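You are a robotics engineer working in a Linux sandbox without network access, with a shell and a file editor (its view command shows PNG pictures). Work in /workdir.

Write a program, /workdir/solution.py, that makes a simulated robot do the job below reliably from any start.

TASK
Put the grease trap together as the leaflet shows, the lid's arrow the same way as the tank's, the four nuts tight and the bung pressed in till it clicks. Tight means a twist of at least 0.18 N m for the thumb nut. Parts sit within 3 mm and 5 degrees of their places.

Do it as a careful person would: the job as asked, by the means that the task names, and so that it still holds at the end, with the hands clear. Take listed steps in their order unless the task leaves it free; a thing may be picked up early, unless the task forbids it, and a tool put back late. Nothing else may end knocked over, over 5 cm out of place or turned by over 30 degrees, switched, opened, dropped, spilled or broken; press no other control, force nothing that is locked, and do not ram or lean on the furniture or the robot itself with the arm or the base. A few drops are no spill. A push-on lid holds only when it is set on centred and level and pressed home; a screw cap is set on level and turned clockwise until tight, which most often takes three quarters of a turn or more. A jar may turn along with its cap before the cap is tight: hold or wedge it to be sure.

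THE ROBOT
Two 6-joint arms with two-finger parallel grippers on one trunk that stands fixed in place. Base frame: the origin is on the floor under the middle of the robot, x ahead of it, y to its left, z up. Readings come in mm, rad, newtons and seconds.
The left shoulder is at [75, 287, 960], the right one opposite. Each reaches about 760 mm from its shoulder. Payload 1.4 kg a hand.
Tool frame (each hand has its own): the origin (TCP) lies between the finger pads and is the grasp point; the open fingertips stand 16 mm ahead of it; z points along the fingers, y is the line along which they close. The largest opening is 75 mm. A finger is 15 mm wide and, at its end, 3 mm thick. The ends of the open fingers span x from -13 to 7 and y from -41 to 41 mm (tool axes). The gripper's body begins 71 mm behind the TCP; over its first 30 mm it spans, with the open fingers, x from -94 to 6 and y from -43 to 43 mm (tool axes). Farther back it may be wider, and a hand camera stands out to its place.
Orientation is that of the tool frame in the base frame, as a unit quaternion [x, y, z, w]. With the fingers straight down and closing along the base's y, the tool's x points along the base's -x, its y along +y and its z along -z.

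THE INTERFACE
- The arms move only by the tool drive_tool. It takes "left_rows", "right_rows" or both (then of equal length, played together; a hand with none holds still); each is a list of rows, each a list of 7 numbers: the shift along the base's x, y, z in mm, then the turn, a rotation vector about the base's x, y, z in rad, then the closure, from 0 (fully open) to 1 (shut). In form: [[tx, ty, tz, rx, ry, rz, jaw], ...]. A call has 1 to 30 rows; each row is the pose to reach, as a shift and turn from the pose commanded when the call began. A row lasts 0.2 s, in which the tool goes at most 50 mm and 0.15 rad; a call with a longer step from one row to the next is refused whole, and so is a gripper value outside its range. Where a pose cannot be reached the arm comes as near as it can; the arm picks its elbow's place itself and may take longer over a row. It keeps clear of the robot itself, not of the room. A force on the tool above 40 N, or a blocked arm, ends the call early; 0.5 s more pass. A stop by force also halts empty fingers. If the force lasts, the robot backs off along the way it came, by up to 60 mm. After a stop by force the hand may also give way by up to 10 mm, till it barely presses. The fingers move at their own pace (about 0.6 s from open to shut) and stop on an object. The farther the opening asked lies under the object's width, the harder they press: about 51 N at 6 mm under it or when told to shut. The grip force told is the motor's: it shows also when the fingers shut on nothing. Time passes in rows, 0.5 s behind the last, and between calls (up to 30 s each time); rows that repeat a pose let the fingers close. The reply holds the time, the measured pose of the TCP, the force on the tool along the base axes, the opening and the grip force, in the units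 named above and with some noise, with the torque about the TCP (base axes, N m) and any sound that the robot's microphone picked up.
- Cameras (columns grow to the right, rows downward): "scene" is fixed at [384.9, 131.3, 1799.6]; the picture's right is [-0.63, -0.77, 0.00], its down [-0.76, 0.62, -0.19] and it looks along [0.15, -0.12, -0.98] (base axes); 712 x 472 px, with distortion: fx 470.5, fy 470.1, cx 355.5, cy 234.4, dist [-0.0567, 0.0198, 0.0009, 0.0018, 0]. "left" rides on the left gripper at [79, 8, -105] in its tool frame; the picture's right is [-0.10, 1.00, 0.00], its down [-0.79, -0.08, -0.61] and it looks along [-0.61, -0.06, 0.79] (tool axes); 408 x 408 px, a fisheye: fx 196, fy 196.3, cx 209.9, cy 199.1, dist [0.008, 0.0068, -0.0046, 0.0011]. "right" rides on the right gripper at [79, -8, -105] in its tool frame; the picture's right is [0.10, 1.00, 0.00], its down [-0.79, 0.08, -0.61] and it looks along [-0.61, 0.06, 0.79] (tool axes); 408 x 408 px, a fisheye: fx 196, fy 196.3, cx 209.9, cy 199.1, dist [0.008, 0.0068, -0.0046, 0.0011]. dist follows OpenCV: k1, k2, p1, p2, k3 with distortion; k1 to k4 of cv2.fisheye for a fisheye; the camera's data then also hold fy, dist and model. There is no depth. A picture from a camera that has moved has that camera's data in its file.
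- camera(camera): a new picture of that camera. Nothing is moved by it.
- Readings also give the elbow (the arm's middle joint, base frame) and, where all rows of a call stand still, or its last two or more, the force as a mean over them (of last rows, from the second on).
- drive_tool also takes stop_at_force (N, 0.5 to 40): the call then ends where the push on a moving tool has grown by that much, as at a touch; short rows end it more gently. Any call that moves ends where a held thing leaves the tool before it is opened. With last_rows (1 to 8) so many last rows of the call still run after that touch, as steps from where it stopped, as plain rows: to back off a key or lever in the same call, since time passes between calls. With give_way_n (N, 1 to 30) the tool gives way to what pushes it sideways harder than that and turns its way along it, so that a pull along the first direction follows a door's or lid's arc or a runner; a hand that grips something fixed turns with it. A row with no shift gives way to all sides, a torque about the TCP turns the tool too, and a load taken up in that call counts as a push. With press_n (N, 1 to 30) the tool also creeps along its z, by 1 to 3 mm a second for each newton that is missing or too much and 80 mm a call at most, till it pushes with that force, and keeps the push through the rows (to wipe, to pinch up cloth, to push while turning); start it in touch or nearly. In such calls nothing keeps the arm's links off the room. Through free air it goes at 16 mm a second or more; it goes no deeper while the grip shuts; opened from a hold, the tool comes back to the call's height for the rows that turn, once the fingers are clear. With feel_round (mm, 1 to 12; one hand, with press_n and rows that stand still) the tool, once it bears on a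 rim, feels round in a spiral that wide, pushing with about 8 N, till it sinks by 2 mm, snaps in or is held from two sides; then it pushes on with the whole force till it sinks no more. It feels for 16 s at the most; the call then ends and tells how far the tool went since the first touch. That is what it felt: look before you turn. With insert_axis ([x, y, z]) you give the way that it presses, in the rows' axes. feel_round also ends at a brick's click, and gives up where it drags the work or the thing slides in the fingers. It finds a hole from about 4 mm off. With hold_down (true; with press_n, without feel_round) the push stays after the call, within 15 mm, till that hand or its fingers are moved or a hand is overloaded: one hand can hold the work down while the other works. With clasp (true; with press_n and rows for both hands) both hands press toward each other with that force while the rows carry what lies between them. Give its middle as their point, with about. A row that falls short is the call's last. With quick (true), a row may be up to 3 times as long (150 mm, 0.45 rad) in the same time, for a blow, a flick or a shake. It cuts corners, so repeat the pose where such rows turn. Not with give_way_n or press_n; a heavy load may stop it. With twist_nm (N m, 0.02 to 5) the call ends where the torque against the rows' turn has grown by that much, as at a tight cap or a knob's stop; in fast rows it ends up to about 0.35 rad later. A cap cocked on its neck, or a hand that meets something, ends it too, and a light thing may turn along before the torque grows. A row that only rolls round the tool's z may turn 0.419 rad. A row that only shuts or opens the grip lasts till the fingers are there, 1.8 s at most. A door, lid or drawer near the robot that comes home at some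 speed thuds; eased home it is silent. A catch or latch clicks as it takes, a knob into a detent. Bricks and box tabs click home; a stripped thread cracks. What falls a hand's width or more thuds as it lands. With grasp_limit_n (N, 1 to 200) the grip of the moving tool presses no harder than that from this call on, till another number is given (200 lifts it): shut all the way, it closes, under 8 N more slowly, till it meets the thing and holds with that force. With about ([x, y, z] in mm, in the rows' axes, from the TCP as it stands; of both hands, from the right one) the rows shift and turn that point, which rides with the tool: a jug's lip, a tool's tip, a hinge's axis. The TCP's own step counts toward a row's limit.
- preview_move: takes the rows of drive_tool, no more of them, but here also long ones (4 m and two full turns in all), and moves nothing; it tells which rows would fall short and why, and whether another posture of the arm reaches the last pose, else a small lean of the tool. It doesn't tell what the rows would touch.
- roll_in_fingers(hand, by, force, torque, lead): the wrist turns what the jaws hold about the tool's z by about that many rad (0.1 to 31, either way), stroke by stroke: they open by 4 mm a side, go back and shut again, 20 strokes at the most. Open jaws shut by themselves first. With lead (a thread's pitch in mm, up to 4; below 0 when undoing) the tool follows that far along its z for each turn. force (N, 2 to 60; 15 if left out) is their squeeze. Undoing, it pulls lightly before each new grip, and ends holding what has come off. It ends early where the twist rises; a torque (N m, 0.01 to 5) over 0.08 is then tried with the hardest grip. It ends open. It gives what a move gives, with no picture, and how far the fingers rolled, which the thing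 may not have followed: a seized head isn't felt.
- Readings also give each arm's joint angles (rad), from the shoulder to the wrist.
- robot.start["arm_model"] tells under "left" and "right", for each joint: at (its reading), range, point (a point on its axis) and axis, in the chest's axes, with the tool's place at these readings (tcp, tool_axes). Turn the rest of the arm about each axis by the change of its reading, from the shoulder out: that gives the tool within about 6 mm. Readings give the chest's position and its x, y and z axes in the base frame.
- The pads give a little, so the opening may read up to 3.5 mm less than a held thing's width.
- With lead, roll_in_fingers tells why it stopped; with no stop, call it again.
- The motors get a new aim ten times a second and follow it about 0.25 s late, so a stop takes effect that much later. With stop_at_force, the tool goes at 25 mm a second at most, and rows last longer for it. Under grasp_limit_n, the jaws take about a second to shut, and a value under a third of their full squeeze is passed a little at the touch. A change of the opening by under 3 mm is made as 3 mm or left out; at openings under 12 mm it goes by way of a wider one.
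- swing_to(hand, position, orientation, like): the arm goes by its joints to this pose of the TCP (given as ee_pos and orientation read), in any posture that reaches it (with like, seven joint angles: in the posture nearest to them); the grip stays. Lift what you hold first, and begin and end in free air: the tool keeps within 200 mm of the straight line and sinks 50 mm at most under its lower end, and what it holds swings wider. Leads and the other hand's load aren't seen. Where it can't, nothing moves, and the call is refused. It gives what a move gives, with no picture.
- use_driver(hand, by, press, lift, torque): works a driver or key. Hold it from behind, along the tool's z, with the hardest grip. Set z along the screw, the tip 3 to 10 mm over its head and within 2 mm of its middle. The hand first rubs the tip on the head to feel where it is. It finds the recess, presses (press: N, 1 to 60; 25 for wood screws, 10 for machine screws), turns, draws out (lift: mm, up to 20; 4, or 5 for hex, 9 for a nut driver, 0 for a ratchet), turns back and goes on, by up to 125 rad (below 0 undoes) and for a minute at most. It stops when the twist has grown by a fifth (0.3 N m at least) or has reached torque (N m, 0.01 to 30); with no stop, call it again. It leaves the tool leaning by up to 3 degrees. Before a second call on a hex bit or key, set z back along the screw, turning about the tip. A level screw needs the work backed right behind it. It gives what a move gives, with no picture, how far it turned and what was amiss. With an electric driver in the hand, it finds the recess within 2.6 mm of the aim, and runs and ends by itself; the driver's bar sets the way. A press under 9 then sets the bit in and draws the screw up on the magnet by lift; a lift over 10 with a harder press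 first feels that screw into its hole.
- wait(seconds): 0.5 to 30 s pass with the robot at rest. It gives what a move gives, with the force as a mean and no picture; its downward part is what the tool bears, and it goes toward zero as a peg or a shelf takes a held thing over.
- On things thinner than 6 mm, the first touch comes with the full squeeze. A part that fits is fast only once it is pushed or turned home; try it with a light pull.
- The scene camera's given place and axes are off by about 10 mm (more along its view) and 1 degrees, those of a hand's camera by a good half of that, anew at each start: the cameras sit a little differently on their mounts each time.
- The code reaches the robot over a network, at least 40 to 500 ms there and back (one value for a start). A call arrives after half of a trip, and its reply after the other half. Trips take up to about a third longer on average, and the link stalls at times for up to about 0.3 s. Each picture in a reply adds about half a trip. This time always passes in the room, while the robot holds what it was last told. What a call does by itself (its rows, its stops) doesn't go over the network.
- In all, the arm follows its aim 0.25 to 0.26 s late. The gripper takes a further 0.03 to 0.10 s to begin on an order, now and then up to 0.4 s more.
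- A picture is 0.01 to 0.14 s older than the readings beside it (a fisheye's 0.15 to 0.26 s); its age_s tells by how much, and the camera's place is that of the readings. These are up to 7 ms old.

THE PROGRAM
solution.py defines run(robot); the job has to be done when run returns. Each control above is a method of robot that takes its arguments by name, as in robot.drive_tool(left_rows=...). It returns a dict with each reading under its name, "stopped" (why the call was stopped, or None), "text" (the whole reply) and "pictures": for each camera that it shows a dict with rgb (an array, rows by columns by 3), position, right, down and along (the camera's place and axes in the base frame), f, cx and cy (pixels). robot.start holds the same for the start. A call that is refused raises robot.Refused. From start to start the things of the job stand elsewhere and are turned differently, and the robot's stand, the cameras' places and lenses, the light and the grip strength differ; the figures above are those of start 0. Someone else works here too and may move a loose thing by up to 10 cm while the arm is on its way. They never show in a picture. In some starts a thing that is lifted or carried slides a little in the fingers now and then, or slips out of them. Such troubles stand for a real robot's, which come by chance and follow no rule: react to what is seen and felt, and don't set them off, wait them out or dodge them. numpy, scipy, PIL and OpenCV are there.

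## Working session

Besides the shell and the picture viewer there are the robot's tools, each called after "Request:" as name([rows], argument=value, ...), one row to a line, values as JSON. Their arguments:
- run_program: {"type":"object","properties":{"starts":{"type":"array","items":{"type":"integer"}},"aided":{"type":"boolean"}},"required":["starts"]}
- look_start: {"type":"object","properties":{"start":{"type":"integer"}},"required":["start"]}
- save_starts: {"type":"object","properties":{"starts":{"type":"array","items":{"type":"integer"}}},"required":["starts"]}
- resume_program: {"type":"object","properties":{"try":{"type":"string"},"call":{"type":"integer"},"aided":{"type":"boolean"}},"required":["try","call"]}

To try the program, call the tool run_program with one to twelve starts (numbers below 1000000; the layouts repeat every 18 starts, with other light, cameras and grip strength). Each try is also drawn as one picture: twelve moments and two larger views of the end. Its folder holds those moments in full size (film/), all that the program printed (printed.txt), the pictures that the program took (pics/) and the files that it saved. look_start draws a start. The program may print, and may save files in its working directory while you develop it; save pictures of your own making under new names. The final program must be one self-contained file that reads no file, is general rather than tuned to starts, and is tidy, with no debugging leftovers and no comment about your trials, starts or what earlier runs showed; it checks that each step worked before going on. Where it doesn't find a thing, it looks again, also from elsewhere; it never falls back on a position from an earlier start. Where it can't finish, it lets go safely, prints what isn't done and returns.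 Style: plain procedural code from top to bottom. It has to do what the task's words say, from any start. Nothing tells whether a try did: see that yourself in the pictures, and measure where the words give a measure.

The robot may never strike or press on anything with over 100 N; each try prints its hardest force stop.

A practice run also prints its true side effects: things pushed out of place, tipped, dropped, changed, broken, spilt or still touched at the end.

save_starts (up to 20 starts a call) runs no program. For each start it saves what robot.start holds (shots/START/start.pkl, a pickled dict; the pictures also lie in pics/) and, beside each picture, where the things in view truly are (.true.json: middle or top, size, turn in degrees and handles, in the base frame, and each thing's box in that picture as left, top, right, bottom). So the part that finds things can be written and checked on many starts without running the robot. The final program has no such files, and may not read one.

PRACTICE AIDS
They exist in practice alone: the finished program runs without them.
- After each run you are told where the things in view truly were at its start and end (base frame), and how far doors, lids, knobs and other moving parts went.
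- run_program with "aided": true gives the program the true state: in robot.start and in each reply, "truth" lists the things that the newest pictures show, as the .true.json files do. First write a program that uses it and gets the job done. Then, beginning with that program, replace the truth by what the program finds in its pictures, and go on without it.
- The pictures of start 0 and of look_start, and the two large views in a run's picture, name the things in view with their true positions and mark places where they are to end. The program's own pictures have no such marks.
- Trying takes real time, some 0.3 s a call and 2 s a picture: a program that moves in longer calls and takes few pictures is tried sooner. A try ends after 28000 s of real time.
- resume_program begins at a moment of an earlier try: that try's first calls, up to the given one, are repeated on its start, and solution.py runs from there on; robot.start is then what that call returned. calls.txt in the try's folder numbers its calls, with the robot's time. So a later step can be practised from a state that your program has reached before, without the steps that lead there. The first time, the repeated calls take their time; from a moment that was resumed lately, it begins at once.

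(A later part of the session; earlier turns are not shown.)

```bash
cd /workdir; cat src/g_survey.py; cat src/h_grip.py | head -230
```

```text
# ---------------------------------------------------------------- finding the kit

def begin(robot):
    S.robot, S.x, S.cov = robot, np.zeros(6 * len(SLOTS)), np.zeros((6 * len(SLOTS),) * 2)
    S.q, S.lag, S.opening, S.aim, S.read, S.mount, S.parent = {}, {}, {}, {}, {}, {}, {}
    S.finger_looks, S.working, S.oriented = {hand: 0 for hand in HANDS}, None, []
    S.first_axes, S.blocked, S.jaws = {}, [], dict(JAWS)
    take_reply(robot.start)
    S.jaw = {hand: closure(S.opening[hand]) for hand in HANDS}
    pictures = {camera: {**picture, "camera": camera} for camera, picture in robot.start["pictures"].items()}
    S.base = {"scene": camera_pose(pictures["scene"])}
    reset_slot("scene", (8, 8, 15, .015, .015, .015))
    put("trunk", None, np.eye(4), np.zeros(6))
    for hand in HANDS:
        for what, sigma in ARM_SIGMA.items():
            reset_slot((hand, what), sigma)
        S.x[SLOTS[hand, "backlash"]] = np.array([-2.3, -.9, -.4, -.4, -.5, -.5]) / 1000
        S.x[SLOTS[hand, "give"]] = -.05
        S.base[hand] = S.mount[hand] = inverse(S.aim[hand]) @ camera_pose(pictures[hand])
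        see_fingers(pictures[hand])
    return pictures["scene"]


def colour_maps(picture):
    """How red, orange, yellow and blue each pixel is, from 0 to 1, whatever the light."""
    r, g, b = np.moveaxis(np.log(cv2.GaussianBlur(picture["rgb"], (0, 0), .7).astype(np.float32) + 12), 2, 0)
    warm, cool = r - g - np.median(r - g), g - b - np.median(g - b)
    maps = {RED: (warm - 1.3 * abs(cool) - .15) / .25, ORANGE: np.minimum(warm - .15, cool - .25) / .15,
            YELLOW: (cool - 1.5 * abs(warm - .1) - .3) / .25, BLUE: np.minimum(-warm - .1, -cool - .15) / .15}
    return {colour: np.clip(m, 0, 1) for colour, m in maps.items()}


def board_guesses(picture, height):
    """Poses of the board that put the coloured parts on the picture's coloured patches, best first."""
    maps, to_camera, cell = colour_maps(picture), inverse(camera_at("scene")), 5
    x, y = np.meshgrid(np.arange(-100, 1200, cell), np.arange(-1000, 1000, cell), indexing="ij")
    spots = [(RED, nut, (0, 0, 16)) for nut in NUTS] + [
        (ORANGE, "bung", (0, 0, 16)), (YELLOW, "lid", (-40, -45, 6)), (YELLOW, "lid", (40, -45, 6)),
        (YELLOW, "weir", (0, 0, 60)), (BLUE, "baffle", (0, -35, 75)), (BLUE, "baffle", (0, 35, 75))]
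    layers = []
    for colour, name, point in spots:
        spot = apply(BOARD_PLACE[name], point)
        uv = project(picture, apply(to_camera, np.stack([x, y, np.full(x.shape, height + spot[2])], -1)))
        layer = cv2.remap(cv2.dilate(maps[colour], np.ones((3, 3))), uv.astype(np.float32), None, cv2.INTER_LINEAR)
        layers.append((spot, cv2.GaussianBlur(layer, (0, 0), 1.2)))
    guesses = []
    for yaw in np.arange(0, 360, 2) * DEG:
        total = 0
        for spot, layer in layers:
            shift = rot_z(yaw) @ spot / cell
            total = total + cv2.warpAffine(layer, np.array([[1, 0, -shift[1]], [0, 1, -shift[0]]]), layer.shape[::-1])
        k = np.argmax(total)
        guesses.append((total.flat[k], pose((x.flat[k], y.flat[k], height), rot_z(yaw))))
    best = []
    for score, M in sorted(guesses, key=lambda guess: -guess[0]):
        if all(np.linalg.norm(between(M, other) * (1, 1, 1, 0, 0, 300)) > 60 for other in best):
            best.append(M)
    return best[:3]


def find_board(picture):
    """Finds the board with its parts in a picture of the scene camera."""
    kit, sigma, fits = kit_shape(BOARD_PLACE), (12, 12, 20, .1 * DEG, .1 * DEG, 2.5 * DEG), []
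    for guess in board_guesses(picture, 750):
        put("board", None, guess, sigma)
        fit = try_fit(picture, "board", kit)[0]
        fits += [(fit["score"], guess)] if fit else []
    if not fits:
        return False
    put("board", None, max(fits, key=lambda fit: fit[0])[1], sigma)
    if not see(picture, "board", kit, least=.5):
        return False
    for name, place in BOARD_PLACE.items():
        put(name, "board", where("board") @ place)
    S.table = where("board")[2, 3] - TABLE_BELOW_BOARD
    return True



# ---------------------------------------------------------------- finding a thing that is not where it was

ROUND = ["pipe", "bung", *NUTS]


def ground(point):
    """The height of the board, or else of the table, under a point."""
    x, y, _ = apply(inverse(where("board")), point)
    on_board = abs(x) < 360 and abs(y) < 140
    return apply(where("board"), (x, y, 0 if on_board else -TABLE_BELOW_BOARD))[2]


def on_ground(point, turn):
    """The pose of a thing that stands upright on the board or the table under a point."""
    board = where("board")[:3, :3]
    return pose((*point[:2], ground(point)), board @ rot_z(turn - heading(board[:, 0])))


def edge_layer(picture, x, y, z):
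    """The picture's colour gradients as they would lie on a level plane."""
    X = apply(inverse(camera_at(picture["camera"])), np.stack([x, y, np.full(x.shape, z)], -1))
    uv = project(picture, X)
    flat = cv2.remap(picture["rgb"], uv.astype(np.float32), None, cv2.INTER_LINEAR).astype(np.float32)
    inside = in_picture(picture, X, uv)[..., None]
    return [cv2.Sobel(flat, -1, *order) / 8 * inside for order in ((0, 1), (1, 0))]


def edge_response(layer, angle, colour):
    """Where the layer has an edge that faces the given way, from 0 to 1."""
    c, s = np.cos(angle), np.sin(angle)
    across, along = c * layer[0] + s * layer[1], c * layer[1] - s * layer[0]
    e = np.maximum(-across @ colour, 0) if any(colour) else np.linalg.norm(across, axis=2)
    e = np.maximum(e - np.linalg.norm(along, axis=2), 0).astype(np.float32)
    return cv2.dilate(e * e / (e * e + 5 ** 2), np.ones((3, 3)))


def scan(picture, name, radius):
    """Upright poses round the last known place that put the thing's upper edges on edges of the picture."""
    edges = SHAPES[name]["edges"]
    edges = edges[edges[:, 8] > .9]
    edges = edges[::len(edges) // 90 + 1]
    centre, size, cell = where(name)[:3, 3], np.hypot(edges[:, 0], edges[:, 1]).max(), 2
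    inner, border = int(radius / cell), int(size / cell) + 2
    x, y = centre[:2, None, None] + cell * np.mgrid[-inner - border:inner + border, -inner - border:inner + border]
    turns = heading(where(name)[:3, 0]) + (np.zeros(1) if name in ROUND else np.arange(-90 * DEG, 90 * DEG, 5 / size))
    guesses = []
    for height in {round(ground(centre + (*corner, 0))) for corner in circle(radius, sides=8)} | {round(ground(centre))}:
        layers, responses = {z: edge_layer(picture, x, y, height + z) for z in set(edges[:, 2].round())}, {}
        best, best_turn = np.zeros((2, 2 * inner, 2 * inner))
        for turn in turns:
            total = 0
            for e in placed(pose(R=rot_z(turn)), shape([edges]))["edges"]:
                key = round(e[2]), round(heading(e[9:12]) / (15 * DEG)) % 24, tuple(e[16:19])
                if key not in responses:
                    responses[key] = edge_response(layers[key[0]], key[1] * 15 * DEG, key[2])
                i, j = border + np.rint(e[:2] / cell).astype(int)
                total = total + responses[key][i:i + 2 * inner, j:j + 2 * inner]
            best_turn[total > best], best = turn, np.maximum(best, total)
        best = cv2.GaussianBlur(best, (0, 0), .7)
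        for i, j in np.argwhere((best == cv2.dilate(best, np.ones((7, 7)))) & (best > .3 * len(edges))):
            spot = (x[i + border, j + border], y[i + border, j + border], height)
            guesses.append((best[i, j], pose(spot, rot_z(best_turn[i, j]))))
    scene, points = obstacles(name, *riders(name)), edges[:, :3] * (1, 1, .7)
    guesses = [M for _, M in sorted(guesses, key=lambda guess: -guess[0])[:40] if abs(ground(M[:3, 3]) - M[2, 3]) < 4]
    return [M for M in guesses if distance(apply(M, points), scene) > 3][:6]


def riders(name):
    return [other for other, parent in S.parent.items() if parent == name]


def search(picture, name, radius, rival=None):
    """Searches a picture for a thing round its last known place, and notes it where it fits better than the rival."""
    least, lowest = (max(GOOD_MATCH, rival["match"] + .1), rival["score"]) if rival else (GOOD_MATCH, 0)
    known, sigma, trials = (S.parent[name], S.base[name], S.x.copy(), S.cov.copy()), (3, 3, .7, .005, .005, .04), []
    for guess in [] if name in SLOT_X else scan(picture, name, radius):
        put(name, "board", guess, sigma)
        fit = try_fit(picture, name)[0]
        log("  guess", name, guess[:3, 3], heading(guess[:3, 0]) / DEG, *((fit["count"], float(fit["match"]), float(fit["score"])) if fit else ()))  #dev
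        if fit and fit["match"] > least and fit["score"] > lowest and fit["count"] > 11:
            trials.append((fit["score"], guess))
        S.parent[name], S.base[name], S.x, S.cov = known[0], known[1], known[2].copy(), known[3].copy()
    if trials:
        put(name, "board", max(trials, key=lambda trial: trial[0])[1], sigma)
        see(picture, name)
    return bool(trials)


def find(picture, name):
    """Like see, but a thing that fits poorly where it was is searched for round there."""
    fit = try_fit(picture, name)[0]
    if fit and fit["match"] < GOOD_MATCH and S.parent[name] == "board" and search(picture, name, 130, fit):
        return True
    return see(picture, name)


def seek(hand, name):
    """Looks for a thing from above, from several places, and last with the scene camera."""
    centre = where(name)[:3, 3] * (1, 1, 0) + (S.table + 270) * UP
    bearing = heading(centre - shoulder(hand))
    for shift, turn in [((-40, 0), 0), ((-60, 90), -.5), ((-60, -90), .5), ((-160, 0), 0), (None, 0)]:
        if shift is None:
            park(hand)
            picture = snapshot("scene")
        else:
            spot = centre + rot_z(bearing) @ (*shift, 0)
            outward = (spot - shoulder(hand)) * (1, 1, 0)
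            spot += unit(outward) * (np.clip(np.linalg.norm(outward), 250, 560) - np.linalg.norm(outward))
            travel(hand, leaned_into_reach(hand, pose(spot, tool_axes(bearing + turn, 30 * DEG))))
            picture = snapshot(hand)
        see_kit(picture)
        if name != "tank":
            find(picture, "tank")
        if see(picture, name, least=GOOD_MATCH - .1 * (name in SLOT_X)) or search(picture, name, 160 if shift else 300):
            return
    raise Trouble(f"the {name} is not to be seen")


# ---------------------------------------------------------------- taking and leaving

ALL_ROUND, BOTH_WAYS = np.arange(0, 360, 15) * DEG, (0, np.pi)
PAD = np.array([2., 0, 10])  # the middle of the pads' ends, in the tool's frame
HARDEST = 200
# For each thing: the opening to take it, the openings that hold it, the opening to leave it, its height above the pads.
JAWS = {"strainer": (72, (48, 60), 63, 26), "pipe": (44, (23, 30), 35, 26), "lid": (34, (12, 18), 34, 30),
        "bung": (36, (13, 19), 30, 25), **{name: (26, (1.2, 4.6), 14, 36) for name in SLOT_X},
        **{nut: (42, (23.5, 30), 42, 25) for nut in NUTS}}
JAWS_ON_HANDLE = (30, (8, 15), 24, 26)  # the strainer, taken by its handle


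def grip_at(point, tilt, bearing=0.):
    """The tool's pose that has the pads' ends at a point, fingers tilted toward the bearing."""
    return pose(point, tool_axes(bearing, tilt)) @ pose(-PAD)


def grip_above(height, tilt, bearing=0.):
    """The grip on an upright round thing that keeps the fingertips just above a height."""
    return grip_at((0, 0, height + 4.8 * np.cos(tilt) + 5.4 * np.sin(tilt)), tilt, bearing)


def backed(tool, height):
    """The tool drawn up and back, in the upright plane between its fingers."""
    ahead = unit(np.cross(tool[:3, 1], UP))
    return pose(height * (UP - ahead * np.clip(ahead @ tool[:3, 2], -.5, .5))) @ tool


def hand_room(tool, opening, scene):
    """How near the hand comes to the things of a scene; the parts that its camera cannot watch need more room."""
    fingers = fingers_at(opening)
    unseen = distance(apply(tool, np.vstack([BODY_POINTS, fingers[fingers[:, 0] < -45]])), scene)
    return min(distance(apply(tool, fingers), scene), unseen - 3, unseen / 2.5)


def ease(hand, tool, opening, scene, rise):
    """How well the hand gets to a pose from above; negative if it hardly does."""
    reach = min(reach_margin(hand, tool), reach_margin(hand, raised(tool, rise)) + 3)
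    if reach < -10:
        return reach - 100
    room = min(hand_room(M, opening, scene) for M in (tool, backed(tool, 15), backed(tool, 36), raised(tool, 30)))
    q = true_joints(hand, tool)[0]
    return (.35 * min(reach, 22) + 3 * min(reach - 6, 0) + 4 * min(room - 4, 0) + .15 * min(room, 20)
            - 2 * abs(q[4] - np.pi / 2) - abs(q[5])
            - 15 * sum(np.linalg.norm(between(tool, M) * (1, 1, 1, 60, 60, 60)) < 14 for M in S.blocked))


def opening_for(name):
    return S.jaws[name][2 if S.parent[name] == "tank" and name != "lid" else 0]


def stop_short(name, tool, scene):
    """How far above its place a thing must be left to slide on, for the hand to keep clear of the tank."""
    heights = range(0, 40, 2) if name in ("strainer", *SLOT_X) else [0]
    return next((h for h in heights if hand_room(raised(tool, h), S.jaws[name][2], scene) > 2), heights[-1])


def leaving_ease(hand, name, tool, scene, rise):
    short = stop_short(name, tool, scene) if reach_margin(hand, tool) > -10 else 0
    return ease(hand, raised(tool, short), S.jaws[name][2], scene, rise - short) - .5 * short


def stand(name):
    """The pose of a thing if it stood quite upright."""
    return pose(where(name)[:3, 3], rot_z(heading(where(name)[:3, 0])))


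def alike_turns(name):
    """The turns about its upright axis after which a thing is as before."""
    return [pose(R=rot_z(turn)) for turn in ((0,) if name == "lid" else ALL_ROUND if name in ROUND else BOTH_WAYS)]


def choose_grip(name, styles, goal, rise):
    """Picks the hand and the style of grip that suit both where the thing is and where it is to go.

    Gives the score, the hand, and the tool's pose on the thing for taking and for leaving.
    A plate may be taken with the little lean that its rack allows."""
    scene, start, end = obstacles(name), stand(name), where("tank") @ goal
    leans = (0, -2.5, 2.5) if name in SLOT_X and S.parent[name] == "board" else (0,)
    options = []
    for hand in HANDS:
        for style, cost in styles:
            grips = [turn @ style for turn in alike_turns(name)]
            leave, k = max((leaving_ease(hand, name, end @ grip, scene, rise), k) for k, grip in enumerate(grips))
            takes = [(pose(R=rot_y(lean * DEG)) @ grip, 1.5 * abs(lean)) for lean in leans for grip in grips]
            options += [(ease(hand, start @ grip, opening_for(name), scene, 20) - extra + leave - cost, hand, grip, grips[k])
                        for grip, extra in takes]
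    plan = max(options, key=lambda option: option[0])
    log("plan", name, float(plan[0]), plan[1], "lean %.1f" % (plan[2][2, 1] / DEG), apply(plan[2], PAD), np.arccos(-plan[3][2, 2]) / DEG, "take reach/room", round(reach_margin(plan[1], start @ plan[2])), round(hand_room(start @ plan[2], opening_for(name), scene), 1), "short", stop_short(name, end @ plan[3], scene), "leave reach/room", [round(reach_margin(plan[1], raised(end @ plan[3], h))) for h in (0, rise)], round(hand_room(end @ plan[3], S.jaws[name][2], scene), 1))  #dev
    return plan


def park(hand):
    bearing = .5 * SIDE[hand]
    travel(hand, pose(shoulder(hand) + rot_z(bearing) @ (250, 0, 60), tool_axes(bearing, 0)))


def use(hand):
    """Takes the other hand out of the way and lets this one get its bearings."""
    other = HANDS[hand == "left"]
    if S.working != hand and (S.working or np.linalg.norm((where(other)[:3, 3] - where("tank")[:3, 3])[:2]) < 520):
        park(other)
    S.working = hand
    if hand not in S.oriented:
        for k, spot in enumerate([(-40 * SIDE[hand], -130, 290), (40, -60, 240)]):
            spot = apply(where("tank"), spot)
            tool = pose(spot, tool_axes(heading(spot - shoulder(hand)) - .5 * k * SIDE[hand], 25 * DEG))
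            travel(hand, leaned_into_reach(hand, tool), FULL_OPENING)
            picture = snapshot(hand)
            see_kit(picture)
            for name in ("board", *BOARD_PLACE):
                see(picture, name, least=.62)
            see_fingers(picture)
            find(picture, "tank")
        S.oriented.append(hand)


def in_fingers(hand, name):
    return S.jaw[hand] > .99 and S.jaws[name][1][0] < S.opening[hand] < S.jaws[name][1][1]


def holds_well(hand, name):
    """Whether the carried thing still lies in the fingers so that it can be brought to its place."""
    goal, rise = S.errand
    shift = np.linalg.norm(between(S.grip, inverse(local_pose(name))) * (1, 1, 1, 57, 57, 57))
    planned, now = (leaving_ease(hand, name, tool, obstacles(name), rise)
                    for tool in (where("tank") @ goal @ S.grip, tool_for(name, goal)))
    log("  holds", float(shift), float(planned), float(now))  #dev
    return shift < 4 or shift < 13 and now > planned - 12


def see_load(picture):
    """Checks that the carried thing lies in the fingers as before, and notes it if it has slid or swung."""
    name, before = held_by(picture["camera"]), S.cov.copy()
    still, pads = try_fit(picture, name)[0], inverse(local_pose(name)) @ pose(PAD)
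    lever, shift = np.hypot(*pads[:2, 3]), .7 if name in SLOT_X else 2
    loosen(name, (shift, .1, shift, .1 * DEG, (2.5 + lever / 15) * DEG, .1 * DEG), pads)
    loosen(name, (0, 0, min(7, SHAPES[name]["edges"][:, 2].max() / 5) / (1 + lever / 7), 0, 0, 0))
    slid, seen, H = try_fit(picture, name)
    log("  load", name, *["(%d %.2f %.1f %s)" % (f["count"], f["match"], f["score"], between(seen, f["pose"]) * (1, 1, 1, 57, 57, 57)) for f in (still, slid) if f])  #dev
    gain = slid["score"] - (still["score"] if still else 0) if slid and slid["match"] > .6 else 0
    if gain > 1.5 and np.linalg.norm(between(seen, slid["pose"]) * (1, 1, 1, 60, 60, 60)) > 1.5 + (name in SLOT_X):
        log("  SLID")  #dev
        absorb(picture["camera"], name, slid, seen, H)
        if not holds_well(picture["camera"], name):
            raise Trouble(f"the {name} has shifted in the fingers")
    else:
        S.cov = before


def watch(hand, *names, load=True):
    """Looks at the tank, which a touch may have shifted, at the named things, and at what the hand carries."""
    loosen("tank", (.4, .4, 0, 0, 0, .1 * DEG))
    found = look(hand, "tank", *names)
    name = held_by(hand)
    if name and not in_fingers(hand, name):
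        raise Trouble(f"the {name} has left the fingers")
    if name and load:
        see_load(S.picture)
    tell(name) if name else 0  #dev
    return found


def check_arrow(picture):
    """The lid's outline fits both ways round; its label tells which way the arrow points."""
    turned = pose(R=rot_z(np.pi))
    fits = [try_fit(picture, "lid", label)[0] for label in (LID_LABEL, placed(turned, LID_LABEL))]
    if all(fits) and fits[1]["match"] > fits[0]["match"] + .5:
        put("lid", S.parent["lid"], where("lid") @ turned)
        raise Trouble("the lid lies the other way round")


def confirm(hand, name):
    """Makes sure that a thing is where it is thought to be, before the hand closes in on it."""
    for camera in (hand, "scene"):
        picture = snapshot(camera)
        see_kit(picture)
        if name != "tank":
            see(picture, "tank", least=GOOD_MATCH)
        before = where(name)
        if name == "tank" and S.parent["lid"] == "tank" and see(picture, "lid", least=GOOD_MATCH):
            see(picture, "tank")
            return
        found = find(picture, name)
        if found is False:
            seek(hand, name)
            raise Trouble(f"the {name} was not where it was thought to be")
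        if np.linalg.norm(between(before, where(name)) * (1, 1, 1, 0, 0, 60 * (name not in ROUND))) > 20:
            raise Trouble(f"the {name} has moved")
        if name == "lid":
            check_arrow(picture)
        if found:
            return


def close_in(hand, name, grip, opening, hover):
    """Brings the open fingers round a thing, to a tool pose given in its frame."""
    use(hand)
    loosen(name, (1, 1, 0, 0, 2 * DEG * (name in SLOT_X), .5 * DEG))
    travel(hand, leaned_into_reach(hand, raised(backed(stand(name) @ grip, hover), 30)), opening)
    confirm(hand, name)
    move(hand, backed(stand(name) @ grip, hover), 10)
    confirm(hand, name)
    settle(hand, backed(stand(name) @ grip, hover), 1.5, 4)
    tell(name) if name != "tank" else 0  #dev
    move(hand, stand(name) @ grip, 8)
    get_round(hand, name, grip)


def get_round(hand, name, grip):
    """Corrects by sight the pose of the open fingers round a thing."""
    for _ in range(3):
        look(hand, "board", *sorted({"tank", name}, key=lambda other: other == name))
        log("closing in", between(stand(name) @ grip, where(hand)) * (1, 1, 1, 57, 57, 57), *rd(hand))  #dev
        if (np.array(miss(hand, stand(name) @ grip, PAD)) < (1.2, 1.8, .018)).all():
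            break
        settle(hand, stand(name) @ grip, 1, 1.5, .015, PAD)
    log("closed in", between(stand(name) @ grip, where(hand)) * (1, 1, 1, 57, 57, 57))  #dev
    if max(miss(hand, stand(name) @ grip, PAD)) > 6:
        S.blocked.append(stand(name) @ grip)
        raise Trouble(f"the fingers do not get round the {name}")


def lift_out(hand, name):
    """Lifts the thing just gripped straight up, pulling a little harder while it sticks."""
    start, foot = where(hand), where(name)[2, 3]
    for pull in (0, 1.5, 3, 5):
        poses = line(where(hand), raised(start, 26), 5)
```

```bash
cd /workdir; tail -n +231 src/h_grip.py
```

```text
        drive(hand, pressing(hand, poses, [pull * UP] * len(poses), [where(name)[:3, 3]] * len(poses)))
        log("lifted", float(pull), where(name)[2, 3] - foot, between(raised(start, 26), where(hand)) * (1, 1, 1, 57, 57, 57), *rd(hand))  #dev
        if where(name)[2, 3] > foot + 20:
            return True
    return False


def grasp(hand, name, grip, leave):
    """Shuts the fingers on a thing, notes how it lies between them and lifts it a little."""
    lies, support, place = inverse(where(hand)) @ stand(name) @ grip, S.parent[name], where(name)
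    set_jaws(hand, 0, HARDEST)
    log("shut", *rd(hand))  #dev
    if not in_fingers(hand, name):
        raise Trouble(f"the {name} is not in the fingers")
    lies = pose(lies[:3, 3] * (1, 0, 1), rot_y(turn_vector(lies[:3, :3])[1]))
    put(name, hand, where(hand) @ lies @ inverse(leave), np.zeros(6))
    loosen(name, (.7, .3, .7, .5 * DEG, .7 * DEG, .5 * DEG), leave @ pose(PAD))
    S.grip = leave
    if not lift_out(hand, name) or not in_fingers(hand, name):
        put(name, support, place)
        raise Trouble(f"the {name} does not come up")


def grip_anew(hand, name):
    """Stands a plate that has shifted in the fingers on an end of the tank's flange, and grips it afresh."""
    ends = [pose((x, 0, FLANGE_TOP)) for x in (-114, 114)]
    place = max(ends, key=lambda end: reach_margin(hand, where("tank") @ end @ S.grip))
    carry(hand, name, raised(place, 30))
    line_up(hand, name, raised(place, 14), 1.5, .02)
    guide(hand, name, [place])
    poses = line(where(hand), where("tank") @ place @ S.grip, 4)
    drive(hand, pressing(hand, poses, [-3 * UP] * len(poses), [where(name)[:3, 3]] * len(poses)))
    watch(hand, load=False)
    x, y, _ = apply(inverse(where("tank")), apply(where(name), (0, 0, 20)))
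    put(name, "tank", where("tank") @ pose((x, y, FLANGE_TOP)), (1, 5, .3, .2 * DEG, 1.5 * DEG, 1 * DEG))
    drive(hand, [wanted_joints(hand, where(hand))] * 4, [1, 1, closure(12), closure(12)])
    tell(name)  #dev
    try:
        get_round(hand, name, S.grip)
    finally:
        grasp(hand, name, S.grip, S.grip)


def set_back(hand, name):
    """Sets the carried thing down on the board."""
    scene = obstacles(name)
    places = [inverse(where("tank")) @ where("board") @ SPARE_PLACE[name] @ turn for turn in alike_turns(name)]
    place = max(places, key=lambda place: ease(hand, tool_for(name, place), S.jaws[name][0], scene, 25))
    travel(hand, leaned_into_reach(hand, tool_for(name, raised(place, 28))))
    look(hand, "board", "tank")
    for height in (8, -3):
        move(hand, leaned_into_reach(hand, tool_for(name, raised(place, height))), 5)
    put(name, "board", on_ground(where(name)[:3, 3], heading(where(name)[:3, 0])), (3, 3, .3, .005, .005, .03))
    let_go(hand, S.jaws[name][0], 40)


def take(name, styles, goal, rise):
    """Picks a thing up and tells with which hand.  One that is held already gets a new grip if it needs one."""
    hand, S.errand = S.parent[name], (goal, rise)
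    if hand in HANDS:
        if S.setbacks % 3 and holds_well(hand, name):
            return hand
        if name in SLOT_X:
            grip_anew(hand, name)
            return hand
        set_back(hand, name)
    score, hand, grip, leave = choose_grip(name, styles, goal, rise)
    if hand not in S.oriented:
        use(hand)
        score, hand, grip, leave = choose_grip(name, styles, goal, rise)
    if score < -100:
        raise Trouble(f"no hand reaches both the {name} and its place")
    close_in(hand, name, grip, opening_for(name), S.jaws[name][3])
    checkpoint("round " + name)  #dev
    support = S.parent[name]
    grasp(hand, name, grip, leave)
    if support == "board":
        move(hand, leaned_into_reach(hand, backed(where(hand), 12)), 7)
        look(hand, "board", name)
        see_load(S.picture)
    tell(name)  #dev
    checkpoint("took " + name)  #dev
    return hand


def tool_for(name, place):
    """The tool's pose that has the carried thing at a place in the tank's frame."""
    return where("tank") @ place @ inverse(local_pose(name))


def off(name, place):
    """How far a thing is from a place in the tank's frame: level, in height, and in tilt."""
    gap = between(where("tank") @ place, where(name))
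    return np.hypot(gap[0], gap[1]), gap[2], np.hypot(gap[3], gap[4])


def carry(hand, name, place):
    """Carries the thing to a place in the tank's frame and makes sure that the tank is still there."""
    travel(hand, leaned_into_reach(hand, tool_for(name, place)))
    confirm(hand, "tank")


def line_up(hand, name, place, level, angle, *names, load=True):
    """Lowers the carried thing to a place and corrects it by sight."""
    watch(hand, *names, load=load)
    guide(hand, name, [place], 7)
    for _ in range(4):
        watch(hand, *names, load=load)
        aim, point = tool_for(name, place), local_pose(name)[:3, 3]
        if (np.array(miss(hand, aim, point)) <= (1.2 * level, 3.5, 1.2 * angle)).all():
            break
        settle(hand, aim, level, 3, angle, point)


def guide(hand, name, places, step=5):
    """Leads the carried thing through places in the tank's frame."""
    poses = [where(hand)]
    for place in places:
        poses += line(poses[-1], tool_for(name, place), step)
    drive(hand, commands_along(hand, poses[1:]))


def pressing(hand, poses, forces, spots):
    """Joint commands that follow the poses and push at a spot of each with a force (N)."""
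    return [q + arm_jacobian(hand, q, spot)[:3].T @ force / 1000 / STIFFNESS
            for q, force, spot in zip(commands_along(hand, poses), forces, spots)]


def jiggle(hand, name, place, spot, force, size, turn=0., rows=28):
    """Presses a spot of the carried thing down and rubs it to and fro about its place, to find a hole or a slot."""
    tool, at = tool_for(name, place), apply(where("tank") @ place, spot)
    t = np.arange(1, rows + 1)
    fade = np.minimum(1, (rows - t) / 3)
    angle = heading(where("tank")[:3, 0]) + (RANDOM.uniform(0, 7) + .27 * t) * (name not in SLOT_X)
    shifts = np.c_[np.cos(angle), np.sin(angle), 0 * t] * (size * fade * np.sin(t * np.pi / 4))[:, None]
    poses = [pose(at + shift, rot_z(yaw)) @ pose(-at) @ tool for shift, yaw in zip(shifts, turn * fade * np.sin(.6 * t))]
    ways = unit(np.diff(shifts, axis=0, prepend=0))
    drive(hand, pressing(hand, poses, force * (.3 * ways - UP), at + shifts))


def let_go(hand, opening, rise):
    """Eases off whatever push there is, opens the fingers and draws the hand up."""
    tool = where(hand)
    drive(hand, [wanted_joints(hand, tool)] * 3, [S.jaw[hand], closure(opening), closure(opening)])
    move(hand, leaned_into_reach(hand, raised(tool, rise)), 7)


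def leave_thing(hand, name, rise=35):
    """Lets go of the thing in or on the tank."""
    put(name, "tank", where(name), (.8, .8, 1.2, .7 * DEG, .7 * DEG, .7 * DEG))
    let_go(hand, S.jaws[name][2], rise)


def seated(hand, name, goal, level=2.5, height=4.5):
    """Looks whether a thing that was let go sits in its place."""
    found = watch(hand, *(["lid"] if S.parent["lid"] == "tank" and name != "lid" else []), name)[name]
    tell(name)  #dev
    log("left", found, np.array(off(name, goal)) * (1, 1, 57))  #dev
    return found is not False and (np.array(off(name, goal)) < (level, height, 4 * DEG)).all()


def check_seat(hand, name, goal, **tolerance):
    if not seated(hand, name, goal, **tolerance):
        raise Trouble(f"the {name} does not sit in its place")


def check_inside(hand, name, goal, sigma, **tolerance):
    """Looks into the tank from one side of a thing and, if that leaves doubt, from the other."""
    for shift in (-30, 100):
        put(name, "tank", where("tank") @ goal, sigma)
        spot = apply(where("tank"), (goal[0, 3] + shift * SIDE[hand], -30, 200))
        travel(hand, leaned_into_reach(hand, pose(spot, tool_axes(heading(spot - shoulder(hand)), 20 * DEG))))
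        if seated(hand, name, goal, **tolerance):
            return
    raise Trouble(f"the {name} does not sit in its place")


def recover():
    """Brings the working hand into a safe state after a step went wrong."""
    hand = S.working
    name = held_by(hand)
    if name and not in_fingers(hand, name):
        last = where(name)
        put(name, "board", on_ground(last[:3, 3], heading(last[:3, 0])))
        let_go(hand, max(S.jaws[name][2], 20), 50)
        seek(hand, name)
    elif name:
        move(hand, leaned_into_reach(hand, raised(where(hand), 20)), 7)
    elif hand:
        let_go(hand, S.opening[hand] + 12 * (S.jaw[hand] > .99), 50)
```

```bash
cd /workdir; cat src/i_steps.py
```

```text
# ---------------------------------------------------------------- bringing the far studs within reach

def turn_left_to(axes):
    """The angle by which the tank has yet to turn to have the given axes."""
    return turn_vector(axes @ where("tank")[:3, :3].T)[2]


def swing_tank(k, turn):
    """Pinches near stud k and slides that end of the tank round the other end, by an angle."""
    point, pivot = np.array([*STUDS[k], STUD_TOP - 4.5]), np.array([-.65 * STUDS[k][0], 0, 0])
    end = where("tank") @ pose(pivot, rot_z(turn)) @ pose(-pivot)
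    way = np.sign(turn) * unit(np.cross(UP, point - 2 * pivot))
    options = []
    for hand in HANDS:
        bearing = heading(point - apply(inverse(where("tank")), shoulder(hand)))
        for tilt in range(15, 41, 5):
            grip = pose((*STUDS[k], 0)) @ grip_above(STUD_TOP - 9.5, tilt * DEG, bearing)
            options.append((min(ease(hand, M @ grip, 30, {}, 30) for M in (where("tank"), end)) - .1 * tilt, hand, grip))
    _, hand, grip = max(options, key=lambda option: option[0])
    close_in(hand, "tank", grip, 30, 22)
    set_jaws(hand, 0, HARDEST)
    log("stud", *rd(hand))  #dev
    if not 2 < S.opening[hand] < 9:
        raise Trouble("the stud is not in the fingers")
    grip, force = inverse(where("tank")) @ where(hand), 6.5
    for _ in range(30):
        if np.sign(turn) * turn_left_to(end[:3, :3]) < 1.6 * DEG or force > 17 or S.opening[hand] < 2:
            break
        at, push = apply(where("tank"), point), where("tank")[:3, :3] @ way
        tool, before = pose(8 * push) @ where("tank") @ grip, apply(where(hand), PAD)
        drive(hand, pressing(hand, [tool] * 2, [force * push] * 2, [at] * 2))
        shift, arm = (apply(where(hand), PAD) - before) * (1, 1, 0), np.cross(UP, at - where("tank")[:3, 3])
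        slide = np.linalg.solve(np.eye(3) + np.outer(arm, arm) / 100 ** 2, shift)
        guess = on_ground(where("tank")[:3, 3] + slide, heading(where("tank")[:3, 0]) + arm @ slide / 100 ** 2)
        spread = 1 + .3 * np.linalg.norm(shift)
        put("tank", "board", guess, (spread, spread, .5, .005, .005, spread / 120))
        look(hand, "tank", *{"lid"} & {*riders("tank")}, "board")
        moved = (apply(where("tank"), point) - at) @ push
        force += 1.2 if moved < 2.5 else -1 if moved > 12 else 0
        log("drag", force, shift, moved, turn_left_to(end[:3, :3]) / DEG, *rel("tank", "board"), [truth_of("tank")[k] for k in ("centre", "yaw", "tilt")], *rd(hand))  #dev
    loosen("tank", (1, 1, 0, 0, 0, .5 * DEG))
    let_go(hand, 30, 30)
    watch(hand, "board")


def draw_near(k):
    """If no hand can work at far stud k, draws that end of the tank toward the robot."""
    for _ in range(3):
        stud = apply(where("tank"), (*STUDS[k], 0))
        far = min(np.linalg.norm((stud - apply(base_error(hand, S.x), shoulder(hand)))[:2]) for hand in HANDS)
        log("far", k, float(far))  #dev
        if far < 606:
            return
        S.first_axes.setdefault(k, where("tank")[:3, :3])
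        swing_tank(3 - k, -np.sign(STUDS[k][0]) * ((far - 585) / 230 + DEG))
    raise Trouble("a far stud stays out of reach")


def push_back(k):
    """Slides the end of the tank that was drawn near back to where it stood."""
    for _ in range(3 if S.setbacks < 4 else 0):
        turn = turn_left_to(S.first_axes[k]) if k in S.first_axes else 0
        if abs(turn) < 7 * DEG:
            return
        swing_tank(3 - k, turn)
    print("The tank may not be quite back where it stood.")


# ---------------------------------------------------------------- the steps of the leaflet

def fit_plate(name):
    """Sets the plate's near corner into its slot, then the far one, and slides it down, rocking it if it jams."""
    def corner_at(y, z, slant):
        return pose((SLOT_X[name], y, z), rot_x(slant * DEG)) @ pose((0, 60.8, 0))

    goal = GOAL[name]
    styles = [(grip_at((0, y, PLATE_HEIGHT[name] - depth), tilt * DEG, 90 * DEG), .05 * tilt - .15 * y - .4 * depth)
              for tilt in range(16, 77, 4) for y in (0, -15, -30, -42, -50) for depth in (15, 21)]
    hand = take(name, styles, goal, 105)
    carry(hand, name, corner_at(-55, FLANGE_TOP + 28, 8))
    line_up(hand, name, corner_at(-55, FLANGE_TOP + 6, 8), .8, .012)
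    guide(hand, name, [corner_at(-55, RIB_TOP, 8)], 4)
    jiggle(hand, name, corner_at(-55, RIB_TOP - 1, 8), (0, -60, 0), 2, 2, rows=14)
    guide(hand, name, [corner_at(-58, RIB_TOP - 6, 8), corner_at(-65, RIB_TOP - 6, 7), corner_at(-65, RIB_TOP - 8, 3.5)], 4)
    jiggle(hand, name, corner_at(-64, RIB_TOP - 8, 3), (0, 60, 0), 1.5, 2, rows=14)
    guide(hand, name, [corner_at(-63, RIB_TOP - 12, 0), corner_at(-61, RIB_TOP - 25, 0)], 4)
    watch(hand, load=False)
    corners = apply(inverse(where("tank") @ goal) @ where(name), [(0, -60, 0), (0, 60, 0)])
    log("in slot", corners.ravel(), *rd(hand))  #dev
    if abs(corners[:, 0]).max() > 3.3 or corners[:, 2].max() > 80:
        raise Trouble(f"the {name} does not enter its slot")
    short = stop_short(name, tool_for(name, goal), obstacles(name))
    for force in (0, 2, 3, 4, 5):
        middle, drop = where(name) @ pose((0, 0, 25)), short - off(name, goal)[1]
        rocks = force * DEG * np.sin(np.arange(1, 17 if force else 9) * np.pi / 4)
        poses = [raised(middle @ pose(R=rot_x(rock)) @ inverse(middle) @ where(hand), drop * min(k / 8, 1))
                 for k, rock in enumerate(rocks, 1)]
        drive(hand, pressing(hand, poses, [-force * UP] * len(poses), [middle[:3, 3]] * len(poses)))
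        watch(hand, load=False)
        log("down", short, force, np.array(off(name, goal)), *rd(hand))  #dev
        if off(name, goal)[1] < short + 5:
            break
    else:
        raise Trouble(f"the {name} does not slide down its slot")
    leave_thing(hand, name)
    check_inside(hand, name, goal, (.5, .7, 2 + short / 3, .5 * DEG, .5 * DEG, .4 * DEG))


def leave_strainer(hand, name, level):
    """Lowers the strainer as far as the hand can go, centres it in its chamber and lets it slide to the floor."""
    short, middle = max(stop_short(name, tool_for(name, GOAL[name]), obstacles(name)), 4), (0, 0, 30)
    guide(hand, name, [raised(GOAL[name], short)], 8)
    for _ in range(5):
        watch(hand, load=False)
        if off(name, GOAL[name])[1] > short + 14:
            raise Trouble("the strainer does not go down into the tank")
        aim = tool_for(name, raised(GOAL[name], short))
        if miss(hand, aim, apply(local_pose(name), middle))[0] < level:
            break
        settle(hand, aim, .7 * level, 2, .012, apply(local_pose(name), middle), 2)
    log(short, *rd(hand))  #dev
    leave_thing(hand, name)


def fit_strainer(name):
    """Takes the strainer by its rim and lowers it into the inlet's chamber."""
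    goal = GOAL[name]
    hand = take(name, [(grip_at((0, 0, 81), tilt * DEG), .05 * tilt) for tilt in range(0, 56, 5)], goal, 105)
    carry(hand, name, raised(goal, 122))
    line_up(hand, name, raised(goal, 104), 1, .015)
    guide(hand, name, [raised(goal, 55)], 8)
    watch(hand)
    if off(name, goal)[1] > 69:
        raise Trouble("the strainer does not go into the tank")
    leave_strainer(hand, name, 1.5)
    check_inside(hand, name, goal, (2, 2, 1.5, .5 * DEG, .5 * DEG, 1 * DEG), level=8)


def centre_strainer(name):
    """Unless the strainer has landed right in the middle of its chamber, sets it there by its handle."""
    if S.setbacks == 0 and off(name, GOAL[name])[0] < 1:
        return
    S.jaws[name] = JAWS_ON_HANDLE
    styles = [(grip_at((0, 0, 83), tilt * DEG, 90 * DEG), .05 * tilt) for tilt in range(0, 56, 5)]
    hand = take(name, styles, GOAL[name], 30)
    if off(name, GOAL[name])[0] > 10:
        carry(hand, name, raised(GOAL[name], 122))
    leave_strainer(hand, name, .9)
    check_inside(hand, name, GOAL[name], (1, 1, 1.5, .5 * DEG, .5 * DEG, 1 * DEG), level=2.2)


def fit_pipe(name):
    """Lowers the pipe into the outlet's chamber and works it onto the spigot."""
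    goal = GOAL[name]
    styles = [(grip_at((0, 0, z), tilt * DEG), .05 * tilt + .4 * (z - 60)) for tilt in range(0, 56, 5) for z in (60, 66, 72)]
    hand = take(name, styles, goal, 105)
    carry(hand, name, raised(goal, 120))
    watch(hand)
    guide(hand, name, [raised(goal, 105), raised(goal, 45)], 8)
    line_up(hand, name, raised(goal, 26), .5, .02, load=False)
    guide(hand, name, [raised(goal, 12)], 4)
    for k in range(5):
        watch(hand, load=False)
        if off(name, goal)[1] < 16.5:
            break
        jiggle(hand, name, raised(goal, 16), (0, 0, 0), 2, 1.5 + .6 * k, rows=20)
    else:
        raise Trouble("the pipe does not go onto its spigot")
    guide(hand, name, [raised(goal, -3)], 4)
    drive(hand, pressing(hand, [tool_for(name, goal)] * 2, [-4 * UP] * 2, [where(name)[:3, 3]] * 2))
    watch(hand, load=False)
    leave_thing(hand, name)
    check_seat(hand, name, goal, level=5)


def stud_depths():
    """How far each stud has entered the lid."""
    return STUD_TOP - apply(inverse(where("tank")) @ where("lid"), np.c_[STUDS, np.zeros(4)])[:, 2]


def thread_lid(hand):
    """Works the slanted lid onto one stud, then onto its neighbour, then onto the other two."""
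    def slanted(spot, pitch, roll):
        return pose(np.add(spot, STUD_TOP * UP), rot_y(pitch * DEG) @ rot_x(roll * DEG)) @ pose(np.negative(spot))

    stages = [((*STUDS[0], 0), -1.5, -3, 2, 0), ((*STUDS[1], 0), -1.5, -4, 2, .005), ((0, -74, 0), 0, -2.5, 3, .005)]
    place = raised(slanted(*stages[0][:3]), 4)
    move(hand, tool_for("lid", place), 7)
    watch(hand)
    settle(hand, tool_for("lid", place), .8, 2, .012, apply(local_pose("lid"), stages[0][0]))
    failures = [0, 0, 0]
    while max(failures) < 5:
        depth = stud_depths()
        log("depths", depth, *rel("lid"))  #dev
        if depth.min() > 3.5:
            return
        k = 0 if depth[0] < 3 else 1 if depth[1] < 3 else 2
        spot, pitch, roll, force, turn = stages[k]
        stray = pose(np.r_[RANDOM.normal(0, 1, 2) * min(failures[k], 1), 0])
        jiggle(hand, "lid", stray @ slanted(spot, pitch, roll), spot, force, 2.5 + .4 * failures[k], turn)
        failures[k] += 1
        watch(hand)
    raise Trouble("the lid does not go over the studs")


def fit_lid(name):
    draw_near(0)
    goal = GOAL[name]
    styles = [(grip_at((-.5 * tilt * np.cos(bearing), 0, 16), tilt * DEG, bearing), .15 * tilt)
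              for tilt in range(0, 51, 5) for bearing in BOTH_WAYS]
    hand = take(name, styles, goal, 30)
    carry(hand, name, pose((0, -65, STUD_TOP + 16)))
    watch(hand)
    move(hand, leaned_into_reach(hand, tool_for(name, pose((0, 0, STUD_TOP + 14)))), 10)
    thread_lid(hand)
    for _ in range(4):
        jiggle(hand, name, goal, (0, 0, 0), 4, 1, rows=10)
        watch(hand)
        log(stud_depths())  #dev
        if stud_depths().min() > 15.5:
            break
    else:
        raise Trouble("the lid does not come down on the tank")
    leave_thing(hand, name)
    check_seat(hand, name, goal, level=3, height=3)


def stroke_range(hand, name):
    """The tilt and the first and last bearing of the widest clockwise stroke round a nut on its stud."""
    centre, scene = raised(where(name), -nut_gap(name))[:3, 3], obstacles(name)
    bearings = heading(centre - shoulder(hand)) + np.arange(-70, 71, 5) * DEG
    options = [(-999, 0, 0, 0)]
    for tilt in np.arange(10, 46, 5) * DEG:
        first = None
        for bearing in bearings:
            tool = pose(centre) @ grip_at((0, 0, 11.5), tilt, bearing)
            free = min(reach_margin(hand, tool), reach_margin(hand, raised(tool, 20))) > -2 and hand_room(tool, 40, scene) > 2
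            first = None if not free else bearing if first is None else first
            if free:
                options.append((bearing - first - .6 * tilt - 6 * max(tilt - 40 * DEG, 0), tilt, bearing, first))
    _, tilt, first, last = max(options)
    log("stroke", tilt / DEG, (first - bearings[14]) / DEG, (last - bearings[14]) / DEG)  #dev
    if first - last < 20 * DEG:
        raise Trouble(f"the {hand} hand has no room to turn the nut")
    return tilt, first, last


def nut_gap(name):
    """How high a nut stands above the lid."""
    return local_pose(name)[2, 3] - FLANGE_TOP - LID_THICKNESS


def twist(hand):
    """The clockwise torque (N m) at the pads: the mean of the reading and of what the last two joints' lag tells."""
    tool, points, axes = arm_chain(hand, S.q[hand])
    spoke = apply(tool, PAD) - points[5]
    share = axes[4:] @ spoke / abs(spoke[2])
    by_lag = (share * trailing(hand)[4:] - abs(share) * FRICTION[4:]) @ STIFFNESS[4:]
    return (by_lag + S.reply[hand + "_wrist_torque"][2] - FRICTION[5] * STIFFNESS[5]) / 2


def stroke(start, end, step):
    """The bearings of a stroke's rows, with a gentle start and stop."""
    count = int(abs(end - start) / step) + 1
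    return start + (end - start) * np.r_[np.arange(count) + .5, count] / count


def screw_down(hand, name):
    """Runs the nut down with light, quick strokes, then tightens it with firm ones, shorter once it resists."""
    def tool_at(bearing):
        return pose(where(name)[:3, 3]) @ grip_at((0, 0, 11.5), tilt, bearing)

    tilt, first, last = stroke_range(hand, name)
    travel(hand, raised(tool_at(first), 22), 40)
    watch(hand, "lid", name)
    move(hand, tool_at(first), 8)
    turned, firm, resisted = 0, False, []
    while turned < 12 * 2 * np.pi and len(resisted) < 8:
        loosen(name, (0, 0, .4, 0, 0, 0))
        shown = watch(hand, "lid", name)[name]
        settle(hand, tool_at(first), 2, 2, .04, PAD, 2)
        firm = firm or nut_gap(name) < .4
        end = max(last, first - (30 if resisted else 75 if firm else 180) * DEG)
        poses = [tool_at(bearing) for bearing in stroke(first, end, .1 if firm else .3)]
        commands = pressing(hand, poses, [-2 * UP] * len(poses), [where(name)[:3, 3]] * len(poses))
        drive(hand, [arm_joints(hand, S.aim[hand])[0]] + commands, [1] * (len(poses) + 1),
              quick=True, grasp_limit_n=40 if firm else 10)
        turned, torque = turned + first - end, twist(hand)
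        log("turned", turned / 6.283, firm, float(torque), S.reply[hand + "_wrist_torque"][2], float(nut_gap(name)), np.array(miss(hand, tool_at(end))), *rd(hand)[4:])  #dev
        tell(name)  #dev
        if not in_fingers(hand, name):
            if not shown:
                put(name, hand, where(name))
            raise Trouble("the nut is not in the fingers")
        if firm and torque > .15:
            resisted.append(torque)
        if len(resisted) > 2 and max(resisted) > .22:
            print(f"{name}: tightened with {max(resisted):.2f} N m")
            return let_go(hand, 40, 30)
        firm = firm or torque > .1 and nut_gap(name) < 3.5
        if nut_gap(name) > .5:
            S.base[name] = raised(S.base[name], -THREAD_PITCH * (first - end) / (2 * np.pi))
        poses = [tool_at(bearing) for bearing in stroke(end, first, .33)]
        drive(hand, [wanted_joints(hand, tool_at(end))] + commands_along(hand, poses), [closure(40)] * (len(poses) + 1), quick=True)
    raise Trouble("the nut does not get tight")


def nut_on(k):
    stud = pose((*STUDS[k], 0))
    return next((nut for nut in NUTS if S.parent[nut] == "tank" and off(nut, stud)[0] < 8), None)


def set_nut(k):
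    """Takes the handiest free nut and works it onto stud k."""
    stud = pose((*STUDS[k], STUD_TOP))
    styles = [(grip_above(4, tilt * DEG), .1 * tilt + max(tilt - 40, 0)) for tilt in (0, 10, 20, 25, 30, 35, 40, 45)]
    free = [nut for nut in NUTS if S.parent[nut] in HANDS] or sorted({*NUTS} - {*map(nut_on, range(4))})
    name = max(free, key=lambda nut: len(free) == 1 or choose_grip(nut, styles, raised(stud, -7), 25)[0])
    hand = take(name, styles, raised(stud, -7), 25)
    carry(hand, name, raised(stud, 22))
    line_up(hand, name, raised(stud, 4), .6, .02, "lid")
    for n in range(5):
        jiggle(hand, name, raised(stud, -1), (0, 0, 0), 1.5, 2 + .4 * n, rows=20)
        watch(hand, "lid")
        level, above, _ = off(name, stud)
        log("on stud", float(level), float(above), *rd(hand))  #dev
        if above < -3.5 or level > 5:
            break
    if not -10 < above < -3.5 or level > 3:
        raise Trouble("the nut does not find its stud")
    leave_thing(hand, name, 22)
    check_seat(hand, name, raised(stud, -7), level=4)
    checkpoint("nut placed %d" % k)  #dev


def fit_nut(k):
    if k < 2:
        draw_near(k)
    if not nut_on(k):
        set_nut(k)
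    screw_down(S.working, nut_on(k))


def fit_bung(name):
    """Works the bung into its hole and presses harder, step by step, till it snaps in."""
    goal = local_pose("lid") @ pose((BUNG_HOLE_X, 0, LID_THICKNESS - BUNG_PLUG))
    styles = [(grip_above(11.5, tilt * DEG), .15 * tilt) for tilt in range(0, 41, 5)]
    hand = take(name, styles, goal, 30)
    carry(hand, name, raised(goal, 32))
    line_up(hand, name, raised(goal, 11), .6, .02, "lid")
    for k in range(5):
        jiggle(hand, name, raised(goal, 4), (0, 0, 0), 3.5 + .7 * k, 1.5 + .5 * k, rows=20)
        watch(hand, "lid")
        level, above, _ = off(name, goal)
        log("in hole", np.array(off(name, goal)), *rd(hand))  #dev
        if above < 4.3 or level > 5:
            break
    if above > 5.5 or level > 3:
        raise Trouble("the bung does not find its hole")
    for force in range(8, 27, 2):
        drive(hand, pressing(hand, [tool_for(name, goal)] * 2, [-force * UP] * 2, [where(name)[:3, 3]] * 2))
        clicked = bool(S.reply.get("heard"))
        watch(hand, "lid")
        log("press", force, np.array(off(name, goal)), *rd(hand))  #dev
        if clicked or off(name, goal)[2] > 6 * DEG:
            break
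    if not clicked and off(name, goal)[1] > 2:
        raise Trouble("the bung does not click in")
    leave_thing(hand, name, 25)
    check_seat(hand, name, goal, level=4)


# ---------------------------------------------------------------- the job

def find_kit(picture):
    """Finds the board; if the arms hide it, they make way and the scene camera looks again."""
    if find_board(picture):
        return
    for hand in HANDS:
        bearing = SIDE[hand] * 1.2
        tool = pose(shoulder(hand) + rot_z(bearing) @ (230, 0, 120), tool_axes(bearing, 0))
        drive(hand, commands_along(hand, line(where(hand), raised(where(hand), 70), 25)))
        drive(hand, commands_along(hand, arc(hand, where(hand), tool, 25)))
        if find_board(snapshot("scene")):
            return
    raise Trouble("the parts board is not to be seen")


def attempt(what, step, argument):
    """Does a step; after trouble it makes things safe and begins the step again."""
    for setbacks in range(8):
        S.setbacks = setbacks
        try:
            step(argument)
            checkpoint("done " + what)  #dev
            return True
        except Trouble as trouble:
            print(f"{what}: {trouble}")
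            log("TROUBLE", what, trouble)  #dev
            checkpoint("trouble " + what)  #dev
        try:
            recover()
        except Trouble as trouble:
            print(f"{what}: {trouble}")
            log("TROUBLE in recover", what, trouble)  #dev
    return False


def finish(hand):
    """Sets down whatever is still held and takes the hand away."""
    if held_by(hand):
        set_back(hand, held_by(hand))
    park(hand)


def run(robot):
    steps = [("finding the kit", find_kit, begin(robot)), ("bringing the tank within reach", draw_near, 0),
             *[(name, fit_plate, name) for name in SLOT_X],
             ("strainer", fit_strainer, "strainer"), ("centring the strainer", centre_strainer, "strainer"),
             ("pipe", fit_pipe, "pipe"), ("lid", fit_lid, "lid"),
             ("far left nut", fit_nut, 0), ("sliding the tank's left end back", push_back, 0),
             ("far right nut", fit_nut, 1), ("sliding the tank's right end back", push_back, 1),
             ("near right nut", fit_nut, 2), ("near left nut", fit_nut, 3), ("bung", fit_bung, "bung")]
    steps = steps[resumed_at(robot, steps):]  #dev
    while steps and attempt(*steps[0]):
        steps.pop(0)
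    if S.working:
        attempt("clearing the hands", finish, S.working)
    print("Not done: " + ", ".join(step[0] for step in steps) if steps else "The grease trap is put together.")
```

```bash
cd /workdir; cat lg.sh lq.sh; grep -h "== \|TROUBLE\|!!" runs/039_start113/dev.txt | cut -c1-220 | tail -40
```

```text
#!/bin/bash
# lg.sh run from to [pattern-to-drop]
awk -v a=$2 -v b=$3 '{n=substr($1,2)+0} n>=a && n<=b' $(ls -d /workdir/runs/$1* | sort | head -1)/dev.txt | grep -v "${4:-  see}" | sed 's/np.float64//g; s/array//g; s/  */ /g' | cut -c1-${W:-210}
#!/bin/bash
# lq.sh run from to : compact log
./lg.sh $1 $2 $3 "  see\|  load\|^ \|^$\|^<\|^During\|^Trace\|^SystemExit${4:+\\|$4}" | sed 's/ F \[.*open/ open/; s/ lag \[.*//; s/\.00//g' | cut -c1-${W:-150}
[245] == round pipe t=402 real=326
[249] == took pipe t=408 real=331
[278] == done pipe t=444 real=359
[289] == round lid t=463 real=368
[293] == took lid t=469 real=373
[312] == done lid t=512 real=409
[323] == round nut 1 t=533 real=425
[327] == took nut 1 t=539 real=428
[358] == nut placed 0 t=579 real=459
[494] == done far left nut t=826 real=654
[518] == done sliding the tank's left end back t=855 real=686
[543] TROUBLE far right nut the nut 3 has moved
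[543] == trouble far right nut t=897 real=723
[557] == round nut 2 t=920 real=739
[561] == took nut 2 t=926 real=743
[586] == nut placed 1 t=960 real=770
[768] == done far right nut t=1246 real=978
[794] == done sliding the tank's right end back t=1276 real=1003
[804] == round nut 4 t=1296 real=1016
[808] == took nut 4 t=1302 real=1020
[825] == nut placed 2 t=1328 real=1043
[925] == done near right nut t=1530 real=1196
[938] !! stopped in row 1 (left hand): the arm was blocked (hand on something outside); the commanded pose is now the measured one
[938] TROUBLE near left nut the left arm was stopped: stopped in row 1 (left hand): the arm was blocked (hand on something outside); the commanded pose is now the measured one
[938] == trouble near left nut t=1557 real=1222
[945] !! stopped in row 1 (left hand): the force on the tool passed its limit at 40 N (the readings are from after the stop); the commanded pose is now the measured one
[945] TROUBLE near left nut the left arm was stopped: stopped in row 1 (left hand): the force on the tool passed its limit at 40 N (the readings are from after the stop); the commanded pose is now the measured one
[945] == trouble near left nut t=1570 real=1236
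[956] !! stopped in row 17 (left hand): the arm was blocked (hand on something outside); the commanded pose is now the measured one
[956] TROUBLE near left nut the left arm was stopped: stopped in row 17 (left hand): the arm was blocked (hand on something outside); the commanded pose is now the measured one
[956] == trouble near left nut t=1591 real=1261
[967] !! stopped in row 17 (left hand): the arm was blocked (hand on something outside); the commanded pose is now the measured one
[967] TROUBLE near left nut the left arm was stopped: stopped in row 17 (left hand): the arm was blocked (hand on something outside); the commanded pose is now the measured one
[967] == trouble near left nut t=1612 real=1286
[978] !! stopped in row 17 (left hand): the arm was blocked (hand on something outside); the commanded pose is now the measured one
[978] TROUBLE near left nut the left arm was stopped: stopped in row 17 (left hand): the arm was blocked (hand on something outside); the commanded pose is now the measured one
[978] == trouble near left nut t=1634 real=1311
[989] !! stopped in row 15 (left hand): the force on the tool passed its limit at 40 N (the readings are from after the stop); the commanded pose is now the measured one
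[989] TROUBLE near left nut the left arm was stopped: stopped in row 15 (left hand): the force on the tool passed its limit at 40 N (the readings are from after the stop); the commanded pose is now the measured one
[989] == trouble near left nut t=1655 real=1334
```

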